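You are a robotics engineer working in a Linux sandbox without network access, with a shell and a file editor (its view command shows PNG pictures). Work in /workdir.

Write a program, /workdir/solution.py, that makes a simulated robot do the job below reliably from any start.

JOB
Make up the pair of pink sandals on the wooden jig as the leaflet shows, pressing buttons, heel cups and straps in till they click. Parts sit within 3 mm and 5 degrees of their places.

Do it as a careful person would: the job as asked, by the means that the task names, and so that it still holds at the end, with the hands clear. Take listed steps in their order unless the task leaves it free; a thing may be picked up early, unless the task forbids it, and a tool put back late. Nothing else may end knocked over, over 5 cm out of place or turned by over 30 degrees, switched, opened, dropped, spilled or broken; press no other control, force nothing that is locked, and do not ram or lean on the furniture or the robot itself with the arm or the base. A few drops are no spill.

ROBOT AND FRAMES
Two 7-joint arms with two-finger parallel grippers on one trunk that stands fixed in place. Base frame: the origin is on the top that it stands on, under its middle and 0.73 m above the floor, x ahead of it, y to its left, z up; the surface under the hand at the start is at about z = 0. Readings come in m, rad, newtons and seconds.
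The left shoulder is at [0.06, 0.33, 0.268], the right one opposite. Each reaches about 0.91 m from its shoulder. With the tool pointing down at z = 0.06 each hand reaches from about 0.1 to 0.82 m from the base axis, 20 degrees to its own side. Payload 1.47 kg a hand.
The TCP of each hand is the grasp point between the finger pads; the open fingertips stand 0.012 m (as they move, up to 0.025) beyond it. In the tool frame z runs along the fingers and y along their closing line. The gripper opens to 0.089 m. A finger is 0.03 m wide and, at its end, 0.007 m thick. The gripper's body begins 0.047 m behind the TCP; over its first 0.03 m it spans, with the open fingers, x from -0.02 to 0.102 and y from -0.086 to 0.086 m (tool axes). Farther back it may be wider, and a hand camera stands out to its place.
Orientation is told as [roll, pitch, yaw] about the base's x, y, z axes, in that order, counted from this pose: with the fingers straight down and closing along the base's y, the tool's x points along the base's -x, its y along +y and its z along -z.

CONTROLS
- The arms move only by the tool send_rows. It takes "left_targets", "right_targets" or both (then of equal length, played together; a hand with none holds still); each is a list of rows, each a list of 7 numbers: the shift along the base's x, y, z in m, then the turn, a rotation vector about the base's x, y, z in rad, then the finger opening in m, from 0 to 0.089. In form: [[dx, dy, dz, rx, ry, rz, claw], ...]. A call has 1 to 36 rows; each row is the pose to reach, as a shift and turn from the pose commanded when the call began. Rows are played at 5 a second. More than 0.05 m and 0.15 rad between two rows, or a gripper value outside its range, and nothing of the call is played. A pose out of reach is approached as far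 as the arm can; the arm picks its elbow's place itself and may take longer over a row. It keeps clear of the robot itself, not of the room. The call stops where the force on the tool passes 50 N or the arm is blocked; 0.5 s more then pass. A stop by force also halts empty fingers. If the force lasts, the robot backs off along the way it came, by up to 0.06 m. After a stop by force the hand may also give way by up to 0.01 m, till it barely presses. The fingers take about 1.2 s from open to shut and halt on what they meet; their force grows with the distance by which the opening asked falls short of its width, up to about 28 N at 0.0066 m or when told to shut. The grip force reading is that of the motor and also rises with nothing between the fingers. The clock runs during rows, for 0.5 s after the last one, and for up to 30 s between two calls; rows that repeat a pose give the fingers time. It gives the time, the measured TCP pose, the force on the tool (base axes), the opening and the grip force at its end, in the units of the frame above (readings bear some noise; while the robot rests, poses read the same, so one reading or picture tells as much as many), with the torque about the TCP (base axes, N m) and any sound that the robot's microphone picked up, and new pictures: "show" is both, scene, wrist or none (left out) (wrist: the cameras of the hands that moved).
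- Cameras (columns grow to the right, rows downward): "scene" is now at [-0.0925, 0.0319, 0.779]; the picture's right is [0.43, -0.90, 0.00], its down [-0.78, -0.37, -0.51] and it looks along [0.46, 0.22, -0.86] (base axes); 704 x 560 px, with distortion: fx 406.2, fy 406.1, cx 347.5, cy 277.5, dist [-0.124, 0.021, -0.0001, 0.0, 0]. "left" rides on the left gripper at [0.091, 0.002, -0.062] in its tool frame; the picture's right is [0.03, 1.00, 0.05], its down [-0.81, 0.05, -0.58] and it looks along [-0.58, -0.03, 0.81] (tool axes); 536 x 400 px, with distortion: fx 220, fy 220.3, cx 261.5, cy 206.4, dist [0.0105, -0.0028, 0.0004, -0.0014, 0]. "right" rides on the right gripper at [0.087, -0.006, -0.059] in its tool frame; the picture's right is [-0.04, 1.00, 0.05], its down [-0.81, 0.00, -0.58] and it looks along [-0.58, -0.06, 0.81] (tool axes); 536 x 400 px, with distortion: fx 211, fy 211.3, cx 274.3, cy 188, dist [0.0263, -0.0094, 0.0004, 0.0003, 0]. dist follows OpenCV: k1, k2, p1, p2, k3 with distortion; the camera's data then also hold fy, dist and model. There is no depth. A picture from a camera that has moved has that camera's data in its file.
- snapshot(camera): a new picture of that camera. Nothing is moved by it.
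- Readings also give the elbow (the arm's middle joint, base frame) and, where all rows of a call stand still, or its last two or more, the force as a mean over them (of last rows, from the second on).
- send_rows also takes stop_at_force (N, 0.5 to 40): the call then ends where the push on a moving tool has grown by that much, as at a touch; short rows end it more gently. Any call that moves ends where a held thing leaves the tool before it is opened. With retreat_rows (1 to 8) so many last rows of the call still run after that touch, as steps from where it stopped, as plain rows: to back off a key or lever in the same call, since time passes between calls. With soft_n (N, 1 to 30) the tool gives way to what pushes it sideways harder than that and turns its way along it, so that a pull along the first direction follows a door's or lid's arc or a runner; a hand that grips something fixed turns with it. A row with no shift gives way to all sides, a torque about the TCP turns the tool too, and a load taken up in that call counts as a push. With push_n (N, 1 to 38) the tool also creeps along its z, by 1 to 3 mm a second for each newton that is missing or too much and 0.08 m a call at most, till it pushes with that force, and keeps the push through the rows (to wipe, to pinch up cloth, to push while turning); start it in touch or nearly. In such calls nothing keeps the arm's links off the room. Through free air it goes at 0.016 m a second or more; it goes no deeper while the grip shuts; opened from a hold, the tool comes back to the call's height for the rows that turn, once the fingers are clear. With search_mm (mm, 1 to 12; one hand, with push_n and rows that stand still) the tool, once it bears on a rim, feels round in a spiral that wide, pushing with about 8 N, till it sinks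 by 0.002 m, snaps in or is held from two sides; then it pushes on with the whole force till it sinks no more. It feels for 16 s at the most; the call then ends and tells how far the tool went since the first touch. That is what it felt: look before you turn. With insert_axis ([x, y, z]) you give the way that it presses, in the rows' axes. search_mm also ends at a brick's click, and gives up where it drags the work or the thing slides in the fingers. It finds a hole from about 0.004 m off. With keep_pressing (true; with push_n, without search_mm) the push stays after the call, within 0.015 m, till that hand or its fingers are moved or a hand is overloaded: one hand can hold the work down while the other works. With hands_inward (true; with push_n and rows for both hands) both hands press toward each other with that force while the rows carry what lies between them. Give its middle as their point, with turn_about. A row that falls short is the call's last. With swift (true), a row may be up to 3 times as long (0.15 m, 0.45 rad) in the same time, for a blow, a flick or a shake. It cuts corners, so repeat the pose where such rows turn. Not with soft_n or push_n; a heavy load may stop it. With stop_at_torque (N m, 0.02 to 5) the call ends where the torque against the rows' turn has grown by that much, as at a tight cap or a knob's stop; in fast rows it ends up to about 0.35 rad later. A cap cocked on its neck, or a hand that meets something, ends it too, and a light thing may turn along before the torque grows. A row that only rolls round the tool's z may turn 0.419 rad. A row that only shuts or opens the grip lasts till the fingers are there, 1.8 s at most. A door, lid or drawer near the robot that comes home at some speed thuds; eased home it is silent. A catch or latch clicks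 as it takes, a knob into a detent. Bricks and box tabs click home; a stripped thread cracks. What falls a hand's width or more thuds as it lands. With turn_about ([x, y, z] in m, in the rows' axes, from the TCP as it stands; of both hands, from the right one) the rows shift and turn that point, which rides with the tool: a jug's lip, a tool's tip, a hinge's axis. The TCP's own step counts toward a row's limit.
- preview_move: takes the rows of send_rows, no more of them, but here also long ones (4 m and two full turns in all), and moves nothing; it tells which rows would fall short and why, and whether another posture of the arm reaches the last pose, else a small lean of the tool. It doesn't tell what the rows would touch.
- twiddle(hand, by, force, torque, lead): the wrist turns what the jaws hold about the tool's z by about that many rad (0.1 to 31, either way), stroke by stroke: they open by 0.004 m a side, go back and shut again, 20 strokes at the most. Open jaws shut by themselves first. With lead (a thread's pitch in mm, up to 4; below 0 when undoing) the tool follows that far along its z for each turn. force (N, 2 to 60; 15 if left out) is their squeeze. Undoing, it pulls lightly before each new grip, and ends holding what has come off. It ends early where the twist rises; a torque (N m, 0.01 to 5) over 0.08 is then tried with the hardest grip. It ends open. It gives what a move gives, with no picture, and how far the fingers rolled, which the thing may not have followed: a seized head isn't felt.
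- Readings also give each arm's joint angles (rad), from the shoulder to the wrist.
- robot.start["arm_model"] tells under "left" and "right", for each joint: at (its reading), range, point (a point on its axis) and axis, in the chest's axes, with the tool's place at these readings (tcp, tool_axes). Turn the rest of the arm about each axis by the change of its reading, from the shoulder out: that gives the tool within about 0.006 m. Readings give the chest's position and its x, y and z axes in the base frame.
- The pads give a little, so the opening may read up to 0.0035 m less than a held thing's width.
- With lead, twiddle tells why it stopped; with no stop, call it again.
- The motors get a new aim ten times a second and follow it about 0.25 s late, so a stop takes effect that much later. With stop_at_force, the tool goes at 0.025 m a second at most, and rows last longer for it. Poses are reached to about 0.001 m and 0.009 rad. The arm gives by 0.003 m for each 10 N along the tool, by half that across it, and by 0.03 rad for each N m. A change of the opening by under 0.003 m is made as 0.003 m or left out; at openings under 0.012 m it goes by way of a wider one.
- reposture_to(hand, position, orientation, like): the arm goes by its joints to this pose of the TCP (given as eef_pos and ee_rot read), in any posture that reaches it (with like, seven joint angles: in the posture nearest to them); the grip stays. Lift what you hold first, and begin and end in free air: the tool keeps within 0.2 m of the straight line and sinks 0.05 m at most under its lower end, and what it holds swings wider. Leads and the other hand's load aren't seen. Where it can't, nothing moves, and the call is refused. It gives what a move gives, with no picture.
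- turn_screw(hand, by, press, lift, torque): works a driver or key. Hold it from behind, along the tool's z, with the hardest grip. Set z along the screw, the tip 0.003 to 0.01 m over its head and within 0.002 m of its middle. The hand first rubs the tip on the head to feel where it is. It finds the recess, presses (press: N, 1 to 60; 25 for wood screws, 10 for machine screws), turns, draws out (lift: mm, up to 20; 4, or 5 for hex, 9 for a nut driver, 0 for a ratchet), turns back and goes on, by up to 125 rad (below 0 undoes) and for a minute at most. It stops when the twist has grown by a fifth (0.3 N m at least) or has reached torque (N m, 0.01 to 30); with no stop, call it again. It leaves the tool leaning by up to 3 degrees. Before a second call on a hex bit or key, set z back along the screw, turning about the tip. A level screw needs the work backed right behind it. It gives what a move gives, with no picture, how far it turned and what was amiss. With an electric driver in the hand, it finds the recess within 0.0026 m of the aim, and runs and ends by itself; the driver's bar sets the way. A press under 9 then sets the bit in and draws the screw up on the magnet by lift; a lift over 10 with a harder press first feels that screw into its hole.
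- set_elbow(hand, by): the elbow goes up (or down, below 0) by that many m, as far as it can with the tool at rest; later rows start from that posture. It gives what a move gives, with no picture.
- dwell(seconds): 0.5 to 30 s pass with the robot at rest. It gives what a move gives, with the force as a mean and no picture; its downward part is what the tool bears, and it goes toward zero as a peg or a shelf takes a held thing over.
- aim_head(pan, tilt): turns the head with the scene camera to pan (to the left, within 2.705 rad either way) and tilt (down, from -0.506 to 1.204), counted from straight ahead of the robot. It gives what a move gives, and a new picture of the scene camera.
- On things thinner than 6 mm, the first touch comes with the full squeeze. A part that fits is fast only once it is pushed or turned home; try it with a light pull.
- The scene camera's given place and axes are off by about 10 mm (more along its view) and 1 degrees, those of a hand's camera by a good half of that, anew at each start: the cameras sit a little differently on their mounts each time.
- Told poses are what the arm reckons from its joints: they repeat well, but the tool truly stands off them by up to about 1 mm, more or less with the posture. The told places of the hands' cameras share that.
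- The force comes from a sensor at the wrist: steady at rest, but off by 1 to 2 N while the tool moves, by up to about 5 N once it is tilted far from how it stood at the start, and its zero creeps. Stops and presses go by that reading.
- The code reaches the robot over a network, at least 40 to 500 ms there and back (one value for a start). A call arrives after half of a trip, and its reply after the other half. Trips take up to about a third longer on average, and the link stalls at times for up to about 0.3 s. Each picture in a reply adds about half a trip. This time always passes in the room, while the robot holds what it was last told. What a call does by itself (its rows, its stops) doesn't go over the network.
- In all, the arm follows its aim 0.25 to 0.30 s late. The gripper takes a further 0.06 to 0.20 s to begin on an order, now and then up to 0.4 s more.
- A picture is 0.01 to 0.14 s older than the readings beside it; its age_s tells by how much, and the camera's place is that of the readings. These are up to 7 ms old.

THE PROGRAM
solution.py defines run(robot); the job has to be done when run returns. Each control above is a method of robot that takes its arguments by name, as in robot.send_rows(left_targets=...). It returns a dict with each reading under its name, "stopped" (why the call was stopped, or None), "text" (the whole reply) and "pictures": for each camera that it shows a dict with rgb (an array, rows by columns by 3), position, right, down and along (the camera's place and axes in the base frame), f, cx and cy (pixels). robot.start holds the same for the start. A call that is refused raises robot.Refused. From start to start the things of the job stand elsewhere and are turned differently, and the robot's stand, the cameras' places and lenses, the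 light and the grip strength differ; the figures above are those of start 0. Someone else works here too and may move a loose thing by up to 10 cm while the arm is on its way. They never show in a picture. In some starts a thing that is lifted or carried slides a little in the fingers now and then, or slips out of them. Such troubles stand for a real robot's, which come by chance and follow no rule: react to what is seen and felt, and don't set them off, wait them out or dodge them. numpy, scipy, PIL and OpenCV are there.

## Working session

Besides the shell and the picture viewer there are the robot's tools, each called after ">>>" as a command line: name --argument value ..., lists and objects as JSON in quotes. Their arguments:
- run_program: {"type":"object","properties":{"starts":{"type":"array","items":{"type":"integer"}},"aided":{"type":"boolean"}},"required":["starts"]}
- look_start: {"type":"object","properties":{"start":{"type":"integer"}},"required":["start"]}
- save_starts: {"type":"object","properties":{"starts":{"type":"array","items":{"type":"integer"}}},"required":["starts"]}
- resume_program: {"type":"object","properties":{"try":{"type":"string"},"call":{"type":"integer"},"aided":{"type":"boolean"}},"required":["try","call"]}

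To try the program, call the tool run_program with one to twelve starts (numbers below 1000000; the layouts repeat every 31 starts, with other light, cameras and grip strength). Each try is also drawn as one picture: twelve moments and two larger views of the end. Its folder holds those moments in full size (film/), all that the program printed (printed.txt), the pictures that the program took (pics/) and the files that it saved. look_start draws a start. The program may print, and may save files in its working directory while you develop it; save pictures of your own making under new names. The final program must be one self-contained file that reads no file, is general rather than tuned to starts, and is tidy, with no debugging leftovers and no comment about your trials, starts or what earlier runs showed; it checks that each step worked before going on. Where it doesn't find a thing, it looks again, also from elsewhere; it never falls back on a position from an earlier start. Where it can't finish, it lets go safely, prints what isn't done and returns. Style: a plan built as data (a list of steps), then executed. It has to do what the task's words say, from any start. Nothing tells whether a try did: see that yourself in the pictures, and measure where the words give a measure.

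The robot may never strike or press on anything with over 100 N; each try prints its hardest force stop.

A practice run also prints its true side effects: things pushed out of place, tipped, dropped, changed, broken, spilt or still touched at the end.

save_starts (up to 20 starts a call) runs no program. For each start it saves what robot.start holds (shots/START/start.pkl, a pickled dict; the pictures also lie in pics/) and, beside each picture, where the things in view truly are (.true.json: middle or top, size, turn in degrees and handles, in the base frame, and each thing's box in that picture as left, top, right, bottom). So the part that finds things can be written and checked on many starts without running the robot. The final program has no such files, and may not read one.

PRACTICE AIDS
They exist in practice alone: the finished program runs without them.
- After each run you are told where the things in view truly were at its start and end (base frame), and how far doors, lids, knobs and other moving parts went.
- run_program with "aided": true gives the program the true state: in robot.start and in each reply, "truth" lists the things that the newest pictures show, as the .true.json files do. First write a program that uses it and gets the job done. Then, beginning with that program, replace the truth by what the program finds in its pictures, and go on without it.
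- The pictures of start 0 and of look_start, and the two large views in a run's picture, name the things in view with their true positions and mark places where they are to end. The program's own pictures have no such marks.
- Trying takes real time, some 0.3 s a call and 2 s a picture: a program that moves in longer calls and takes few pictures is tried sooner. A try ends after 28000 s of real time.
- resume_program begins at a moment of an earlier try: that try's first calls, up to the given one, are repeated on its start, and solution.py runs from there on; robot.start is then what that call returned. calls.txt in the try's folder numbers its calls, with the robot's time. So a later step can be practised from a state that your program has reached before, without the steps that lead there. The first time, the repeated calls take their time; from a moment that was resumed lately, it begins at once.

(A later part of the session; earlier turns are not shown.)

```bash
cd /workdir && wc -l src/*.py dev/*.py
```

```text
    81 src/00_head.py
    69 src/10_mesh.py
   132 src/11_shapes.py
   184 src/20_arm.py
   175 src/25_view.py
   127 src/30_fit.py
   229 src/40_find.py
   137 src/50_bench.py
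   164 src/60_plan.py
   374 src/70_work.py
    49 src/90_run.py
    22 dev/data.py
    16 dev/full.py
    76 dev/mech.py
    66 dev/mech2.py
    23 dev/rec.py
    26 dev/replay.py
    19 dev/survey.py
  1969 total
```

```bash
cd /workdir && cat src/00_head.py src/10_mesh.py src/11_shapes.py
```

```text
"""Makes up the pair of pink sandals on the wooden jig.

The hand cameras are calibrated from a survey of the bench. Every part is then found by fitting its
shape to the pictures, measured again in the fingers, set on its seat, checked there and, if it
snaps, pressed till it clicks. A part that can't go straight to its seat, because it lies on its
side or beyond the reach of a hand, is first put down on a free spot and taken anew.
"""
import itertools
from collections import Counter, namedtuple

import cv2
import numpy as np
from scipy import fft, ndimage
from scipy.spatial import KDTree
from scipy.spatial.transform import Rotation

MM, DEG = 0.001, np.pi / 180
X, Y, Z = np.eye(3)
norm = np.linalg.norm


# ---------------------------------------------------------------- poses (4 x 4 matrices)

def rot(vector):
    return cv2.Rodrigues(np.array(vector, float))[0]


def rotvec(matrix):
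    return Rotation.from_matrix(matrix[:3, :3]).as_rotvec()


def frame(place=(0, 0, 0), axes=np.eye(3)):
    pose = np.eye(4)
    pose[:3, :3], pose[:3, 3] = axes, place
    return pose


def inv(pose):
    return frame(-pose[:3, :3].T @ pose[:3, 3], pose[:3, :3].T)


def apply(pose, points):
    return np.asarray(points) @ pose[:3, :3].T + pose[:3, 3]


def nudged(pose, step):
    """The pose shifted by step[:3] and turned about its origin by step[3:], in base axes."""
    return frame(pose[:3, 3] + step[:3], rot(step[3:6]) @ pose[:3, :3])


def gap(goal, pose):
    """The step that nudges pose into goal."""
    return np.r_[goal[:3, 3] - pose[:3, 3], rotvec(goal[:3, :3] @ pose[:3, :3].T)]


def raised(pose, height):
    return frame(pose[:3, 3] + Z * height, pose[:3, :3])


def at_height(pose, height):
    return raised(pose, height - pose[2, 3])


def unit(vectors):
    return vectors / np.maximum(norm(vectors, axis=-1, keepdims=True), 1e-12)


def levelling(up):
    """The shortest turn that makes this direction vertical."""
    axis = np.cross(up, Z)
    return rot((unit(axis) if norm(axis) > 1e-6 else Y) * np.arctan2(norm(axis), up[2]))


def bearing(vector):
    return np.arctan2(vector[1], vector[0])


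def wrapped(angle):
    return (angle + np.pi) % (2 * np.pi) - np.pi


# ---------------------------------------------------------------- shapes

# For each material, the mix of red, green and blue in which it stands out from what lies around it.
CHANNELS = {"pink": (.6, -1, .4), "teal": (-.8, .6, .2), "cork": (.8, 0, -.8), "cream": (.5, .3, -.3),
            "black": (-.7, -.7, -.6), "white": (0, .4, .3), "gold": (.3, .4, -.7), "hole": (-.3, -.3, 0),
            "wood": (.8, 0, -.8), "line": (-.6, -.6, 0), "unseen": (0, 0, 0)}
MATERIALS = list(CHANNELS)
MIXES = np.array(list(CHANNELS.values()), np.float32)


class Shape:
    """A rigid thing, given in mm: lofts through convex sections, and level marks.

    A loft is of one material, or has one for each side of its sections. A mark runs anticlockwise,
    seen from the side that it faces.
    """

    def __init__(self, lofts, marks=()):
        points, faces, stuff = [], [], []
        for material, sections in lofts:
            sections = np.array(sections, float)
            count, corners = sections.shape[:2]
            index = np.arange(count * corners).reshape(count, corners)
            beside = np.roll(index, -1, 1)
            loft = [np.stack([index[:-1], beside[:-1], beside[1:]], -1).reshape(-1, 3),
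                    np.stack([index[:-1], beside[1:], index[1:]], -1).reshape(-1, 3),
                    [index[0, [0, k + 1, k]] for k in range(1, corners - 1)],
                    [index[-1, [0, k, k + 1]] for k in range(1, corners - 1)]]
            loft, flat = np.vstack(loft), sections.reshape(-1, 3)
            if np.linalg.det(flat[loft]).sum() < 0:
                loft = loft[:, ::-1]
            faces += list(loft + len(points))
            coat = np.resize([MATERIALS.index(name) for name in material.split()], corners)
            stuff += list(coat) * (2 * count - 2) + [coat[0]] * (2 * corners - 4)
            points += list(flat)
        self.solid = np.array(points) * MM
        sides = {}
        for number, face in enumerate(faces):
            for k in range(3):
                sides[face[k - 1], face[k]] = number
        edges = [(a, b, face, sides[b, a], stuff[face]) for (a, b), face in sides.items() if a < b]
        for material, loop in marks:
            index = len(points) + np.arange(len(loop))
            upward = int(np.cross(loop, np.roll(loop, -1, 0))[:, 2].sum() > 0)
            edges += [(a, b, -1, upward, MATERIALS.index(material)) for a, b in zip(index, np.roll(index, -1))]
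            points += list(loop)
        self.points, self.faces, self.stuff = np.array(points) * MM, np.array(faces), np.array(stuff)
        self.edges = np.array(edges)
        a, b, c = self.points[self.faces].transpose(1, 0, 2)
        normals = unit(np.cross(b - a, c - a))
        self.creases = (normals[self.edges[:, 2]] * normals[self.edges[:, 3]]).sum(1) < 0.4
        self.middle = (self.solid.min(0) + self.solid.max(0)) / 2
        self.radius = norm(self.solid - self.middle, axis=1).max()
        areas = np.cumsum(norm(np.cross(b - a, c - a), axis=1))
        drawn = np.searchsorted(areas, np.linspace(0, areas[-1], 1000)[1:-1])
        shares = np.random.default_rng(0).dirichlet((1, 1, 1), len(drawn))
        self.skin = np.einsum("nk,nkj->nj", shares, self.points[self.faces[drawn]])
        self.skin_stuff, self.skin_normals = self.stuff[drawn], normals[drawn]


def oblong(x, y, z, length, width):
    return [(x + i * length / 2, y + j * width / 2, z) for i, j in ((1, 1), (-1, 1), (-1, -1), (1, -1))]


def circle(x, y, z, radius, corners=16):
    return [(x + radius * np.cos(a), y + radius * np.sin(a), z)
            for a in np.arange(corners) * 2 * np.pi / corners + np.pi / 2]


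# The kit at scale 1, in mm, for the left sandal: x runs from the heel to the toe, y to the outer side.
OUTLINE = np.array([
    (-87.3, 1.0), (-85.2, 11.5), (-79.4, 20.4), (-70.5, 26.4), (-60, 27.9), (-45, 28.4), (-30, 29.3),
    (-15, 29.8), (-2, 31.1), (12, 33.5), (28, 35.2), (43, 34.8), (57.1, 30.8), (70.3, 23.2), (80.4, 13.6),
    (85.8, 4.6), (87.7, -4), (85.7, -12.9), (79.3, -21.4), (68.2, -29), (55.1, -33.6), (41, -35.3),
    (27, -33.9), (12, -30.1), (0.1, -26), (-9, -23.5), (-17, -23), (-30, -24.3), (-45, -25.8), (-60, -26.3),
    (-70.6, -25.1), (-79.7, -18.8), (-85.3, -9.7)])
THICKNESS = {"jig": 14.0, "outsole": 8.3, "midsole": 12.8, "footbed": 8.8}
DOWELS, DOWEL_TOP = [(-58.1, 0.7), (18.3, 0.7)], 36.4
JIG_SIZE, SANDAL_OFFSET = (210.3, 236.2), 59.95
PINS, PIN_HEIGHT = [(-91.5, 1), (-61.7, 32), (-61.7, -30.5), (36.5, 39.3), (36.5, -39.3), (92, -4)], 11
TAB_DEPTH, CUP_RADIUS, CUP_TAB = 7.6, 20.85, 17.85
STRAPS = {"buckle strap": dict(at=(-6.8, 3.25), span=20.87, rise=35.9, top=44.5),
          "flower strap": dict(at=(42.15, -0.2), span=28.68, rise=23.6, top=33.6)}
SOLES = ("outsole", "midsole", "footbed")
UPPERS = ("heel cup", "buckle strap", "flower strap")
LEFT, RIGHT = SIDES = 1, -1


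def outline(side):
    """The sole's rim as a smooth loop that begins and ends at the heel."""
    ahead = np.roll(OUTLINE, -1, 0)
    halfway = (9 * (OUTLINE + ahead) - np.roll(OUTLINE, 1, 0) - np.roll(ahead, -1, 0)) / 16
    return np.stack([halfway, ahead], 1).reshape(-1, 2) * (1, side)


def sole_shape(kind, side):
    rim, top = outline(side), THICKNESS[kind]
    body = [[(*a, 0), (*a, top), (*b, top), (*b, 0)] for a, b in zip(rim[:len(OUTLINE)], rim[::-1])]
    if kind == "outsole":
        profile = (top, 3.05), (DOWEL_TOP - 2.5, 3.05), (DOWEL_TOP, 2)
        dowels = [("white", [circle(x, y * side, z, radius, 10) for z, radius in profile]) for x, y in DOWELS]
        return Shape([("black", body)] + dowels)
    holes = [circle(x, y * side, top, 3.35) for x, y in DOWELS]
    if kind == "footbed":
        x, y = DOWELS[0]
        holes.append(oblong(x - CUP_RADIUS, y * side, top, 3.8, 10.8))
        for sign in (1, -1):
            holes.append(oblong(x + CUP_TAB, y * side + sign * CUP_RADIUS, top, 10.8, 3.8))
            holes += [oblong(strap["at"][0], strap["at"][1] * side + sign * strap["span"], top, 14.8, 3.8)
                      for strap in STRAPS.values()]
    return Shape([("cork" if kind == "midsole" else "cream", body)], [("hole", hole) for hole in holes])


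def jig_shape():
    top = THICKNESS["jig"]
    lines = [("line", [(x, y + side * SANDAL_OFFSET, top) for x, y in outline(side)[::-side]]) for side in SIDES]
    pins = [("unseen", [circle(x, (y + SANDAL_OFFSET) * side, z, 3, 6) for z in (top, top + PIN_HEIGHT)])
            for x, y in PINS for side in SIDES]
    return Shape([("wood", [oblong(-0.3, 0, z, *JIG_SIZE) for z in (0, top)])] + pins, lines)


def tab(x, y, length, width):
    taper = (2.6, 2) if length > width else (2, 2.6)
    return "pink", [oblong(x, y, 0, length, width), oblong(x, y, -4.6, length, width),
                    oblong(x, y, -TAB_DEPTH, length - taper[0], width - taper[1])]


def strap_shape(kind):
    span, rise, top = (STRAPS[kind][key] for key in ("span", "rise", "top"))
    angles = np.linspace(0, np.pi, 23)
    arch = np.c_[np.cos(angles), np.sin(angles)]
    arch /= (abs(arch) ** 2.5).sum(1, keepdims=True) ** 0.4
    normals = unit(np.sign(arch) * abs(arch) ** 1.5 / (span, rise))
    band = [[(x, *(point + normal * out)) for x, out, _ in oblong(0, 0, 0, 19, 4.2)]
            for point, normal in zip(arch * (span, rise), normals)]
    if kind == "buckle strap":
        ornament = "gold", [oblong(0, 0, z, 17.9, 19.3) for z in (37, top)]
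    else:
        ornament = "white", [circle(0, 0, z, radius, 12) for z, radius in ((25.9, 10.6), (32.2, 10.6), (top, 8.2))]
    return Shape([("pink", band), ornament, tab(0, span, 13.9, 3.3), tab(0, -span, 13.9, 3.3)])


def cup_shape():
    angles = np.r_[0, 0, np.linspace(0, np.pi, 15), np.pi, np.pi] + np.pi / 2
    normals = np.c_[np.cos(angles), np.sin(angles)]
    path = normals * CUP_RADIUS + np.outer(np.r_[24, 12, np.zeros(15), 12, 24], (1, 0))
    heights = np.interp(path[:, 0], (-CUP_RADIUS, 0, 24), (34.2, 30.4, 18.6))
    wall = [[(*(point + normal * out), z)
             for z, out in ((0, -2), (0, 2), (top, 1.8), (top + 1, 1.2), (top + 1, -1.2), (top, -1.8))]
            for point, normal, top in zip(path, normals, heights)]
    return Shape([("pink pink white white white pink", wall), tab(-CUP_RADIUS, 0, 3.2, 10),
                  tab(CUP_TAB, CUP_RADIUS, 10, 3.2), tab(CUP_TAB, -CUP_RADIUS, 10, 3.2)])


def button_shape():
    profile = (0, 11.6), (7, 11.6), (9, 8), (9.7, 3)
    return Shape([("teal", [circle(0, 0, z, radius, 20) for z, radius in profile])],
                 [("hole", circle(0, 0, 0, 3.35)[::-1])])


# Shapes by kind and side; the side is 0 for parts that fit either sandal.
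SHAPES = {(kind, side): sole_shape(kind, side) for kind in SOLES for side in SIDES}
SHAPES.update({(kind, 0): strap_shape(kind) for kind in STRAPS})
SHAPES.update({("heel cup", 0): cup_shape(), ("button", 0): button_shape(), ("jig", 0): jig_shape()})

WIDE_OPEN = 0.089
PLAY = 5 * MM  # between a part and each finger that is about to close on it


def fingertip(opening):
    """How far beyond the TCP the fingers end: they swing forward on their links as they close."""
    return np.sqrt(0.055 ** 2 - (opening / 2 - 0.009) ** 2) - 0.030


def hand_shape(opening):
    """What the gripper hides from its own camera, in the tool's frame."""
    tip, inner = fingertip(opening) / MM, opening / MM / 2
    lofts = [("unseen", [oblong(0, 0, -44, 44, 70), oblong(0, 0, -70, 70, 100), oblong(0, 0, -130, 80, 110)])]
    for sign in (1, -1):
        profile = (tip + 1.5, 0, 8), (tip - 18, 0, 10), (tip - 30, 0, 17), (tip - 52, 0, 35), (tip - 68, -20, 35)
        finger = [oblong(0, sign * (inner + (a + b) / 2), z, 33, b - a + 1) for z, a, b in profile]
        lofts.append(("unseen", finger + [oblong(0, sign * 35, -95, 33, 60)]))
    return Shape(lofts)


def hand_points(width):
    """Points on the fingers, as they close on this width, and on the rest of the hand, in the tool's frame."""
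    tip, inner, play = fingertip(width) / MM, width / MM / 2, PLAY / MM

    def section(back, thickness, across, along):
        return [(x, sign * (inner + y), tip - back) for sign in (1, -1)
                for y in np.linspace(play + thickness, 1, across) for x in np.linspace(-15, 15, along)]

    fingers = section(0, 7.5, 4, 9) + section(8, 8.5, 3, 3) + section(18, 10, 3, 3) + section(30, 17, 3, 3)
    body = section(41, 28, 2, 3) + section(52, 41, 3, 3) + section(68, 41, 1, 3)
    body += oblong(0, 0, -47, 40, 60) + oblong(0, 0, -72, 60, 100) + oblong(0, 0, -100, 40, 130)
    body += [point for z in (-95, -130, -170, -210, -250, -295) for point in circle(0, 0, z, 42, 8)]
    body += oblong(93, 0, -48, 26, 32) + oblong(103, 0, -72, 36, 32) + [(93, 0, -45), (70, 0, -75)]
    return np.array(fingers) * MM, np.array(body) * MM
```

```bash
cd /workdir && cat src/20_arm.py src/25_view.py src/30_fit.py
```

```text
# ---------------------------------------------------------------- arms

DOWN = np.diag([-1.0, 1.0, -1.0])
GIVE = 0.4 * MM  # how far the tool yields to each newton


class Setback(Exception):
    """An action did not go as it should; the step is begun again from a fresh look."""


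class Arm:
    """One arm with its camera. Poses are true ones: the readings, corrected by the calibration."""

    def __init__(self, robot, name):
        self.robot, self.name = robot, name
        start = robot.start
        chest = frame(start["chest position"], np.array(start["chest axes"]).T)
        model = start["arm_model"][name]
        self.zero, self.limits = np.array(model["at"]), np.array(model["range"]).T + [[0.07], [-0.07]]
        self.pivots, self.axes = apply(chest, model["point"]), unit(model["axis"] @ chest[:3, :3].T)
        self.home = chest @ frame(model["tcp"], rot(rotvec(np.array(model["tool_axes"]).T)))
        self.shoulder = self.pivots[0]
        self.joint_errors, self.gains = np.zeros(7), np.ones(3, np.float32)
        self.clicks = self.free_readings = 0
        self.read(start)
        self.aim, self.claw = self.told, min(self.opening, WIDE_OPEN)
        self.mount = self.told_mount = inv(self.told) @ told_camera(start["pictures"][name])

    def read(self, reply):
        self.joints = np.array(reply[self.name + "_joint angles"])
        turn = Rotation.from_euler("xyz", reply[self.name + "_ee_rot"]).as_matrix()
        self.told = frame(reply[self.name + "_eef_pos"], turn @ DOWN)
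        self.opening, self.force = reply[self.name + "_width"], np.array(reply[self.name + "_ft_force"])
        self.stopped = reply["stopped"]
        self.clicks += any(sound in str(reply.get("heard")) for sound in ("snap", "click"))

    @property
    def pose(self):
        return nudged(self.told, self.chain(self.joints)[2] @ self.joint_errors)

    def chain(self, joints):
        """The tool's pose, the joints' places and the Jacobian at these joint angles."""
        turn, shift, pivots, axes = np.eye(3), np.zeros(3), np.zeros((7, 3)), np.zeros((7, 3))
        for k in range(7):
            pivots[k], axes[k] = turn @ self.pivots[k] + shift, turn @ self.axes[k]
            turn = turn @ rot(self.axes[k] * (joints[k] - self.zero[k]))
            shift = pivots[k] - turn @ self.pivots[k]
        tool = frame(shift, turn) @ self.home
        return tool, pivots, np.r_[np.cross(axes, tool[:3, 3] - pivots).T, axes.T]

    def solve(self, goal, joints):
        """Joint angles for the goal, found from the given ones with the elbow kept up; or None."""
        low, high = self.limits
        joints = np.clip(joints, low, high)
        for count in range(40):
            tool, _, jacobian = self.chain(joints)
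            weights = np.array([1, 1, 1, .2, .2, .2])
            error, jacobian = gap(goal, tool) * weights, jacobian * weights[:, None]
            wish = -0.5 * joints[2] * np.eye(7)[2] * (count < 20)
            for _ in range(2):
                step = wish + jacobian.T @ np.linalg.solve(jacobian @ jacobian.T + 1e-4 * np.eye(6),
                                                           error - jacobian @ wish)
                held = ((joints <= low) & (step < 0)) | ((joints >= high) & (step > 0))
                jacobian[:, held] = 0
            if abs(step).max() < 0.002:
                break
            joints = np.clip(joints + step * min(1, 0.5 / abs(step).max()), low, high)
        return joints if norm(error) < 0.001 and joints[3] > 0.62 and abs(joints[4]) < 2.2 else None

    def strain(self, tools):
        """A rough cost of each tool pose: the arm stretched or folded, or the wrist near the end of its roll."""
        axis = tools[..., :3, 2]
        knuckle = tools[..., :3, 3] - 0.247 * axis - self.shoulder
        outward = unit(knuckle * (1, 1, 0))
        outward = unit(outward - axis * (outward * axis).sum(-1, keepdims=True))
        stretch, roll = norm(knuckle - 0.076 * outward, axis=-1), (tools[..., :3, 0] * outward).sum(-1)
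        return (np.interp(stretch, (0.12, 0.24, 0.56, 0.655), (0.6, 0, 0, 0.6), np.inf, np.inf)
                + np.interp(roll, (-0.98, -0.85), (0.6, 0)))

    def posture(self, goal):
        """Comfortable joint angles for the goal, or None."""
        if np.isinf(self.strain(goal)):
            return None
        heading = bearing(apply(goal, (0, 0, -0.247)) - self.shoulder)
        seed = np.array([heading * self.axes[0, 2], 0.2, 0, 2, 0, 1.2, 0])
        roll = wrapped(bearing(goal[:3, 0]) - bearing(self.chain(seed)[0][:3, 0]))
        roll *= np.sign(self.chain(seed)[2][5, 6])
        rolls = [roll] if abs(roll) < 2.2 else [roll, roll - np.sign(roll) * 2 * np.pi]
        found = [self.solve(goal, np.r_[seed[:6], roll]) for roll in rolls]
        found = [joints for joints in found if joints is not None]
        return min(found, key=lambda q: abs(q[2]) + 0.06 * abs(q[6] - self.joints[6]), default=None)

    def aims(self, legs, pace):
        """Aims at even steps along each leg, which is a pose to go straight to or a curve of poses."""
        error = self.chain(self.joints)[2] @ self.joint_errors
        aims = [self.aim]
        for leg in legs:
            knots = [aims[-1]] + [nudged(pose, -error) for pose in np.reshape(leg, (-1, 4, 4))]
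            steps = np.array([gap(b, a) for a, b in itertools.pairwise(knots)])
            lengths = np.maximum(norm(steps[:, :3], axis=1) / pace, norm(steps[:, 3:], axis=1) / 0.145) + 1e-6
            ends = np.r_[0, np.cumsum(lengths)]
            for station in np.linspace(0, ends[-1], int(ends[-1]) + 2)[1:]:
                k = np.searchsorted(ends, station) - 1
                aims.append(nudged(knots[k], steps[k] * (station - ends[k]) / lengths[k]))
        return aims[1:] or aims

    def rows(self, aims):
        """The aims as the robot takes them; turns count on beyond a half turn."""
        rows, last = [], np.zeros(3)
        for aim in aims:
            shift, turn = np.split(gap(aim, self.aim), 2)
            last = turn - 2 * np.pi * unit(turn) * (norm(turn - last) > np.pi)
            rows.append([*shift.tolist(), *last.tolist(), self.claw])
        return {self.name + "_targets": rows}

    def move(self, *legs, claw=None, pace=0.048, rest=0, **options):
        """Moves along the legs, then stands for rest rows; tells whether it got through without a stop."""
        if claw is not None:
            self.claw = float(np.clip(claw, 0, WIDE_OPEN))
        aims = self.aims(legs, pace)
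        aims += aims[-1:] * rest
        for first in range(0, len(aims), 36):
            batch = aims[first:first + 36]
            self.read(self.robot.send_rows(**self.rows(batch), **options))
            self.track(batch[-1])
            if self.stopped:
                return False
        return True

    def track(self, aim):
        """Keeps up with the commanded pose, which the robot doesn't tell: a mean of where the free tool stands."""
        lag = gap(self.told, aim)
        if self.stopped or norm(lag[:3]) > 0.03:
            self.aim, self.free_readings = nudged(self.told, np.r_[-GIVE * self.force, 0, 0, 0]), 0
        elif norm(self.force) < 3:
            self.free_readings += 1
            self.aim = nudged(aim, lag / min(self.free_readings, 5))
        else:
            self.aim = aim

    def shift(self, by, **options):
        """Moves the commanded pose by a vector, wherever the tool stands."""
        return self.move(nudged(self.aim, gap(self.pose, self.told) + np.r_[by, 0, 0, 0]), **options)

    def settle(self, goal):
        """Goes to a goal close by, and makes up for what the joints fall short of it sideways."""
        through = self.move(goal, pace=0.01)
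        for _ in range(3):
            miss = gap(goal, self.pose)[:3] * (1, 1, 0)
            through = through and (norm(miss) < 0.4 * MM or self.shift(0.8 * miss))
        if not through:
            raise Setback(self.stopped)

    def can_follow(self, *legs):
        aims = self.aims(legs, 0.048)
        return "fall short" not in self.robot.preview_move(**self.rows(aims[::-(len(aims) // 36 + 1)][::-1]))["text"]

    def swing(self, goal, joints):
        """Goes to the goal by the joints, into the posture nearest to the given one."""
        angles = Rotation.from_matrix(goal[:3, :3] @ DOWN).as_euler("xyz")
        self.read(self.robot.reposture_to(hand=self.name, position=goal[:3, 3].tolist(),
                                          orientation=angles.tolist(), like=joints.tolist()))
        self.aim, self.free_readings = goal, 2

    def lookout(self, heading, distance, turn, lean, height):
        """A tool pose by its place about the arm's stand; angles are in degrees."""
        place = self.shoulder * (1, 1, 0) + rot(Z * heading * DEG) @ (distance, 0, height)
        return frame(place, rot(Z * (heading + turn) * DEG) @ rot(Y * lean * DEG) @ DOWN)

    def aloft(self, pose, height):
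        """The pose lifted to a height, upright, and at an easy distance from the arm's stand."""
        place = self.shoulder + 0.36 * unit((apply(pose, -0.2 * Z) - self.shoulder) * (1, 1, 0))
        return at_height(frame(place, levelling(-pose[:3, 2]) @ pose[:3, :3]), height)

    def facing(self, target, distance, yaw, lean):
        """The tool pose in which the camera looks at the target, leaning from straight down toward yaw."""
        axis = self.mount[:3, 2]
        turn = rot(Z * yaw) @ rot(Y * (np.arctan2(-axis[0], axis[2]) - lean)) @ DOWN
        return frame(target - turn @ apply(self.mount, Z * distance), turn)

    def look(self):
        return View(self, self.robot.snapshot(camera=self.name)["pictures"][self.name])


# ---------------------------------------------------------------- pictures and calibration

def told_camera(picture):
    return frame(picture["position"], rot(rotvec(np.c_[picture["right"], picture["down"], picture["along"]])))


class Grid:
    """Square cells between two corners in the xy plane of a pose; x runs along the first index."""

    def __init__(self, low, high, step, pose=np.eye(4)):
        self.pose, self.step = pose @ frame((*low, 0)), step
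        self.size = tuple(round((b - a) / step) for a, b in zip(low, high))

    def places(self, cells):
        return cells * self.step @ self.pose[:3, :2].T + self.pose[:3, 3]

    def cells(self, places):
        cells = (places - self.pose[:3, 3]) @ self.pose[:3, :2] / self.step + 0.5
        return cells.astype(np.int32).clip(0, np.subtract(self.size, 1))

    def hull(self, places):
        """The cells that lie among these places."""
        corners = cv2.convexHull(self.cells(places)[:, ::-1].copy())
        return cv2.fillConvexPoly(np.zeros(self.size, np.uint8), corners, 1) > 0


class View:
    """A hand camera's picture, freed of lens distortion, and where it was taken from."""

    def __init__(self, arm, picture):
        self.arm, self.opening = arm, arm.opening
        self.lens = np.array([[picture["f"], 0, picture["cx"] - 0.5],
                              [0, picture.get("fy", picture["f"]), picture["cy"] - 0.5], [0, 0, 1]])
        height, width = picture["rgb"].shape[:2]
        warp = cv2.initUndistortRectifyMap(self.lens, np.array(picture.get("dist", np.zeros(5))), None,
                                           self.lens, (width, height), cv2.CV_32FC1)
        self.raw = cv2.remap(picture["rgb"], *warp, cv2.INTER_CUBIC, borderMode=cv2.BORDER_REPLICATE)
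        self.filled = (warp[0] > 0) & (warp[0] < width - 1) & (warp[1] > 0) & (warp[1] < height - 1)
        self.told = told_camera(picture) @ inv(arm.told_mount)
        self.jacobian = arm.chain(arm.joints)[2]
        self.features = None
        self.update()

    def update(self):
        """Takes up the arm's present calibration."""
        self.tool = nudged(self.told, self.jacobian @ self.arm.joint_errors)
        self.pose = self.tool @ self.arm.mount
        self.eye = self.pose[:3, 3]
        self.rgb = cv2.GaussianBlur(self.raw * self.arm.gains, (0, 0), 0.6)
        free = self.filled & (self.shadow(hand_shape(self.opening), self.tool, 1) == 0)
        self.free = cv2.erode(free.astype(np.uint8), np.ones((5, 5)), borderValue=0)
        pixels = np.indices(free.shape)[::-1, 2::4, 2::4]
        steepness = -unit(self.rays(pixels.reshape(2, -1).T))[:, 2].reshape(pixels.shape[1:]).astype(np.float32)
        self.steepness = (cv2.resize(steepness, free.shape[::-1]) - 0.3).clip(0) * self.free

    def project(self, points):
        seen = (points - self.eye) @ (self.pose[:3, :3] @ self.lens.T)
        return seen[..., :2] / np.maximum(seen[..., 2:], 1e-3)

    def rays(self, pixels):
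        return np.c_[pixels, np.ones(len(pixels))] @ np.linalg.inv(self.lens).T @ self.pose[:3, :3].T

    def shows(self, pixels):
        shown = (pixels > 0).all(-1) & (pixels < np.array(self.free.shape[::-1]) - 1).all(-1)
        columns, rows = pixels[shown].round().astype(int).T
        shown[shown] = self.free[rows, columns] > 0
        return shown

    def flatten(self, image, grid, height=0):
        """An image of this view laid onto a grid, and how well the view shows each cell."""
        plane = grid.pose @ frame(Z * height)
        warp = self.lens @ (inv(self.pose) @ plane)[:3, [1, 0, 3]] * (grid.step, grid.step, 1)
        return [cv2.warpPerspective(layer, warp, grid.size[::-1], flags=cv2.INTER_LINEAR | cv2.WARP_INVERSE_MAP)
                for layer in (image, self.steepness)]

    def tint(self, material):
        """For each pixel, from 0 to 1, how surely it has the material's colour."""
        red, green, blue = np.log(self.rgb + 10).transpose(2, 0, 1)
        red, blue = red - green, blue - green
        if material == "pink":
            return ((np.minimum(red + blue, 3 * (red - blue)) - 0.2) / 0.3).clip(0, 1)
        return ((-red - abs(blue + 0.03) - 0.17) / 0.2).clip(0, 1)

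    def shadow(self, shape, pose, scale):
        """The pixels that the shape would cover."""
        mask = np.zeros(self.raw.shape[:2], np.uint8)
        points = apply(pose, shape.points * scale)
        front = np.linalg.det((points - self.eye)[shape.faces]) < 0
        for corners in (self.project(points).clip(-2000, 2000) * 8).round().astype(np.int32)[shape.faces[front]]:
            cv2.fillConvexPoly(mask, corners, 1, shift=3)
        return mask


def balance_colours(arm, views):
    """Sets the camera's gains so that the bench top in front of the robot comes out a middle grey."""
    samples = [view.flatten(view.raw, Grid((0.05, -0.3), (0.5, 0.3), 0.005)) for view in views if view.arm is arm]
    levels = np.log(np.vstack([colours[weight > 0] for colours, weight in samples]) + 1.0)
    hues = levels - levels.mean(1, keepdims=True)
    hue = np.median(hues, 0)
    for _ in range(5):
        hue = hues[np.argsort(norm(hues - hue, axis=1))[:len(hues) // 3]].mean(0)
    arm.gains = (100 / np.exp(hue + np.median(levels))).astype(np.float32)


def feature_tracks(views):
    """Spots seen in three views or more: for each sighting its view, its spot and its camera ray."""
    for view in views:
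        if view.features is None:
            sift = cv2.SIFT_create(nfeatures=1000, contrastThreshold=0.012, enable_precise_upscale=True)
            spots, looks = sift.detectAndCompute(cv2.cvtColor(view.raw, cv2.COLOR_RGB2GRAY), view.free)
            rays = view.rays(np.array([spot.pt for spot in spots])) @ view.pose[:3, :3]
            view.features = rays, np.sqrt(looks / looks.sum(1, keepdims=True))
    groups = {}
    for (i, one), (j, other) in itertools.combinations(enumerate(views), 2):
        likeness = one.features[1] @ other.features[1].T
        a, b = np.arange(len(likeness)), likeness.argmax(1)
        clear = (likeness.argmax(0)[b] == a) & (1 - likeness[a, b] < 0.65 * (1 - np.partition(likeness, -2)[:, -2]))
        a, b = a[clear], b[clear]
        u, v = one.features[0][a] @ one.pose[:3, :3].T, other.features[0][b] @ other.pose[:3, :3].T
        across, base = np.cross(u, v), other.eye - one.eye
        depths = [(np.cross(base, ray) * across).sum(1) / ((across ** 2).sum(1) + 1e-12) for ray in (v, u)]
        meet = (abs(unit(across) @ base) < 0.03) & (np.minimum(*depths) > 0.06) & (np.maximum(*depths) < 0.8)
        for p, q in zip(a[meet], b[meet]):
            group = groups.get((i, p), {(i, p)}) | groups.get((j, q), {(j, q)})
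            groups.update(dict.fromkeys(group, group))
    tracks = sorted({tuple(sorted(group)) for group in groups.values()})
    tracks = [track for track in tracks if 3 <= len(track) == len(dict(track))]
    if len(tracks) < 30:
        raise Setback("the pictures have too little in common to calibrate the cameras")
    seen_in, spot, number = np.array([(i, k, p) for k, track in enumerate(tracks) for i, p in track]).T
    return seen_in, spot, np.array([views[i].features[0][p] for i, p in zip(seen_in, number)])


def calibrate(arms, views):
    """Finds how each camera sits on its hand and how far the joints misread; returns the spots located."""
    seen_in, spot, rays = feature_tracks(views)
    spreads = np.r_[[0.02] * 3, [0.03] * 3, [0.0008] * 7]
    firsts = np.flatnonzero(np.diff(spot, prepend=-1))

    def settings(state):
        return {arm: (nudged(arm.told_mount, values[:6]), values[6:])
                for arm, values in zip(arms, state.reshape(len(arms), -1) * spreads)}

    def locate(state):
        setting = settings(state)
        cameras = np.array([nudged(view.told, view.jacobian @ setting[view.arm][1]) @ setting[view.arm][0]
                            for view in views])[seen_in]
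        turns, eyes = cameras[:, :3, :3], cameras[:, :3, 3]
        sight = unit(np.einsum("nij,nj->ni", turns, rays))
        across = (np.eye(3) - sight[:, :, None] * sight[:, None]) * ((weights / depths) ** 2)[:, None, None]
        hold = np.add.reduceat(across, firsts) + 1e-9 * np.eye(3)
        places = np.linalg.solve(hold, np.add.reduceat(across @ eyes[:, :, None], firsts))[:, :, 0]
        seen = np.einsum("nji,nj->ni", turns, places[spot] - eyes)
        depth = np.maximum(seen[:, 2], 0.03)
        return (seen[:, :2] / depth[:, None] - rays[:, :2]) * views[0].lens[0, 0], depth, places, hold

    state, weights, depths = np.zeros(len(arms) * len(spreads)), np.ones(len(spot)), np.full(len(spot), 0.3)
    for spread in np.geomspace(24, 0.7, 14):
        misses, depths, _, _ = locate(state)
        weights = 1 / (1 + (misses ** 2).sum(1) / spread ** 2)
        misses, distances, _, hold = locate(state)
        trust = weights * (distances > 0.06) * (np.linalg.eigvalsh(hold)[spot, 0] > 0.1)
        slope = np.array([(locate(state + 1e-3 * e)[0] - misses) * trust[:, None] * 1e3 for e in np.eye(len(state))])
        slope, misses = slope.reshape(len(state), -1), (misses * trust[:, None]).ravel()
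        state -= np.linalg.solve(slope @ slope.T + 0.16 * np.eye(len(state)), slope @ misses + 0.16 * state)
    for arm, (mount, joint_errors) in settings(state).items():
        arm.mount, arm.joint_errors = mount, joint_errors
        balance_colours(arm, views)
    for view in views:
        view.update()
    misses, _, places, hold = locate(state)
    agreed = np.add.reduceat(norm(misses, axis=1) < 0.8, firsts) >= 3
    return places[agreed & (np.linalg.eigvalsh(hold)[:, 0] > 0.3)]


# ---------------------------------------------------------------- fitting shapes to pictures

def first_hits(rays, triangles):
    """For rays from the origin: at what multiple each first meets a triangle, and which one."""
    a, b, c = triangles.transpose(1, 0, 2)
    walls = np.cross(a, b), np.cross(b, c), np.cross(c, a)
    volume = (walls[0] * c).sum(1)
    facing = np.flatnonzero(volume < 0)
    if not len(facing):
        return np.full(len(rays), np.inf), np.zeros(len(rays), int)
    u, v, w = (rays @ wall[facing].T for wall in walls)
    reach = np.where((u <= 0) & (v <= 0) & (w <= 0), volume[facing] / np.minimum(u + v + w, -1e-20), np.inf)
    return reach.min(1), facing[reach.argmin(1)]


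class Contour:
    """Points along those edges of a shape that a view shows, about three pixels apart."""

    def __init__(self, view, shape, pose, scale, screens):
        self.view = view
        seen = apply(pose, shape.points * scale) - view.eye
        triangles = seen[shape.faces]
        front = np.linalg.det(triangles) < 0
        a, b, left, right, stuff = shape.edges.T
        mark = left < 0
        rim = front[left] != front[right]
        seam = (shape.stuff[left] != shape.stuff[right]) & ~rim
        flip = np.where(rim, front[right], shape.stuff[right] > shape.stuff[left])
        stuff = np.where(flip, shape.stuff[right], stuff)
        drawn = np.where(mark, (seen[a] @ pose[:3, 2] < 0) == right, rim | ((shape.creases | seam) & front[left]))
        depth = seen @ view.pose[:3, 2]
        drawn &= (np.minimum(depth[a], depth[b]) > 0.02) & (stuff != MATERIALS.index("unseen"))
        a, b = np.where(flip, b, a)[drawn], np.where(flip, a, b)[drawn]
        pixels = view.project(seen + view.eye)
        along = pixels[b] - pixels[a]
        ends = np.r_[0, np.cumsum(np.minimum(norm(along, axis=1), 400))]
        stations = np.arange(1, ends[-1], max(3, ends[-1] / 450))
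        edge = np.searchsorted(ends, stations) - 1
        share = ((stations - ends[edge]) / (ends[edge + 1] - ends[edge]))[:, None]
        points = shape.points[a[edge]] * (1 - share) + shape.points[b[edge]] * share
        outward = unit(along[edge]) @ [[0, 1], [-1, 0]]
        stuff, mark, rim = stuff[drawn][edge], (mark | seam)[drawn][edge], rim[drawn][edge]
        rays = apply(pose, points * scale) - view.eye
        pixels = view.project(rays + view.eye)
        keep = view.shows(pixels)
        keep[keep] = first_hits(rays[keep], triangles)[0] > 0.994
        beyond = view.rays(pixels + 1.5 * outward) * (rays @ view.pose[:3, 2])[:, None]
        for screen in screens:
            for probe in (beyond, 2 * rays - beyond):
                keep[keep] = first_hits(probe[keep], screen - view.eye)[0] > 0.97
        reach, face = first_hits(beyond[keep], triangles)
        self.points, self.outward, self.stuff = points[keep], outward[keep], stuff[keep]
        self.signed = mark[keep] | (rim[keep] & (np.isinf(reach) | (shape.stuff[face] != self.stuff)))
        self.pixels = pixels[keep]

    def search(self, span):
        """Looks across the contour for the picture's edges: sets their offsets and their clarity."""
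        steps = np.arange(-span - 2, span + 2.1, 0.5)
        spots = self.pixels[:, None] + steps[:, None] * self.outward[:, None]
        aside = (self.outward @ [[0, 1], [-1, 0]])[:, None]
        colours = sum(cv2.remap(self.view.rgb, (spots + k * aside).astype(np.float32), None, cv2.INTER_LINEAR,
                                borderMode=cv2.BORDER_REPLICATE) for k in (-1, 0, 1)) / 3
        mix = np.where(self.signed[:, None], MIXES[self.stuff], (.4, .3, .2))
        level = (colours * mix[:, None]).sum(2)
        fall = level[:, 1:-5] + level[:, 2:-4] - level[:, 4:-2] - level[:, 5:-1]
        ridge = 2 * level[:, 3:-3] - 2 * np.maximum(level[:, :-6], level[:, 6:])
        line = (self.stuff == MATERIALS.index("line"))[:, None]
        strength = np.where(line, ridge, np.where(self.signed[:, None], fall, abs(fall)))
        crest = np.where(line, 2 * level[:, 3:-3] - level[:, :-6] - level[:, 6:], strength)
        light = colours.mean((1, 2))[:, None] + 25
        clarity = np.tanh(np.maximum(strength[:, 1:-1] - 3, 0) / (0.2 * light))
        before, peak, after = crest[:, :-2], crest[:, 1:-1], crest[:, 2:]
        clarity *= (peak >= before) & (peak > after)
        steps = steps[4:-4]
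        best = np.arange(len(level)), (clarity / (1 + (steps / span) ** 2)).argmax(1)
        bend = np.minimum(before[best] - 2 * peak[best] + after[best], -1e-6)
        self.offsets = steps[best[1]] + np.clip(0.25 * (before[best] - after[best]) / bend, -.25, .25)
        self.clarity = clarity[best]

    def misses(self, pose, scale):
        pixels = self.view.project(apply(pose, self.points * scale))
        return ((pixels - self.pixels) * self.outward).sum(1) - self.offsets


def contours(views, shape, pose, scale, span, screens=()):
    found = [Contour(view, shape, pose, scale, screens) for view in views]
    found = [contour for contour in found if len(contour.points) > 5]
    for contour in found:
        contour.search(span)
    return found


class Fit:
    """The pose in which a shape's edges best meet those in the views.

    slack: how far the guess may be off, as shifts and turns along the given axes, then in scale.
    score: the share of the shape's visible edges that the pictures bear out.
    """

    def __init__(self, views, shape, guess, scale, slack, spans=(7, 4, 2.5, 1.5), screens=(), axes=np.eye(3)):
        def posed(state):
            step = state * slack
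            return nudged(guess, np.r_[axes @ step[:3], axes @ step[3:6]]), scale * (1 + step[6])

        def misses(state):
            return np.concatenate([contour.misses(*posed(state)) for contour in found])

        slack, state = np.array(slack, float), np.zeros(7)
        self.pose, self.scale, self.score, self.count = guess, scale, 0.0, 0
        for span in spans:
            found = contours(views, shape, *posed(state), span, screens)
            if not found:
                return
            clarity = np.concatenate([contour.clarity for contour in found])
            trust = np.concatenate([np.where(contour.signed, 1, 0.4) for contour in found])
            miss = misses(state)
            slope = np.stack([(misses(state + 0.01 * e) - miss) / 0.01 for e in np.eye(7)], 1)
            step = np.zeros(7)
            for spread in span * np.array([1, .6, .4, .3, .25, .25]):
                weight = clarity * trust / (1 + ((miss + slope @ step) / spread) ** 2)
                step = -np.linalg.solve(slope.T * weight @ slope + np.eye(7), slope.T @ (weight * miss) + state)
            state = state + step
        met = np.minimum(clarity * 3, 1) * np.exp(-(misses(state) / 0.8) ** 2)
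        self.pose, self.scale = posed(state)
        self.score, self.count = (met * trust).sum() / trust.sum(), len(met)
```

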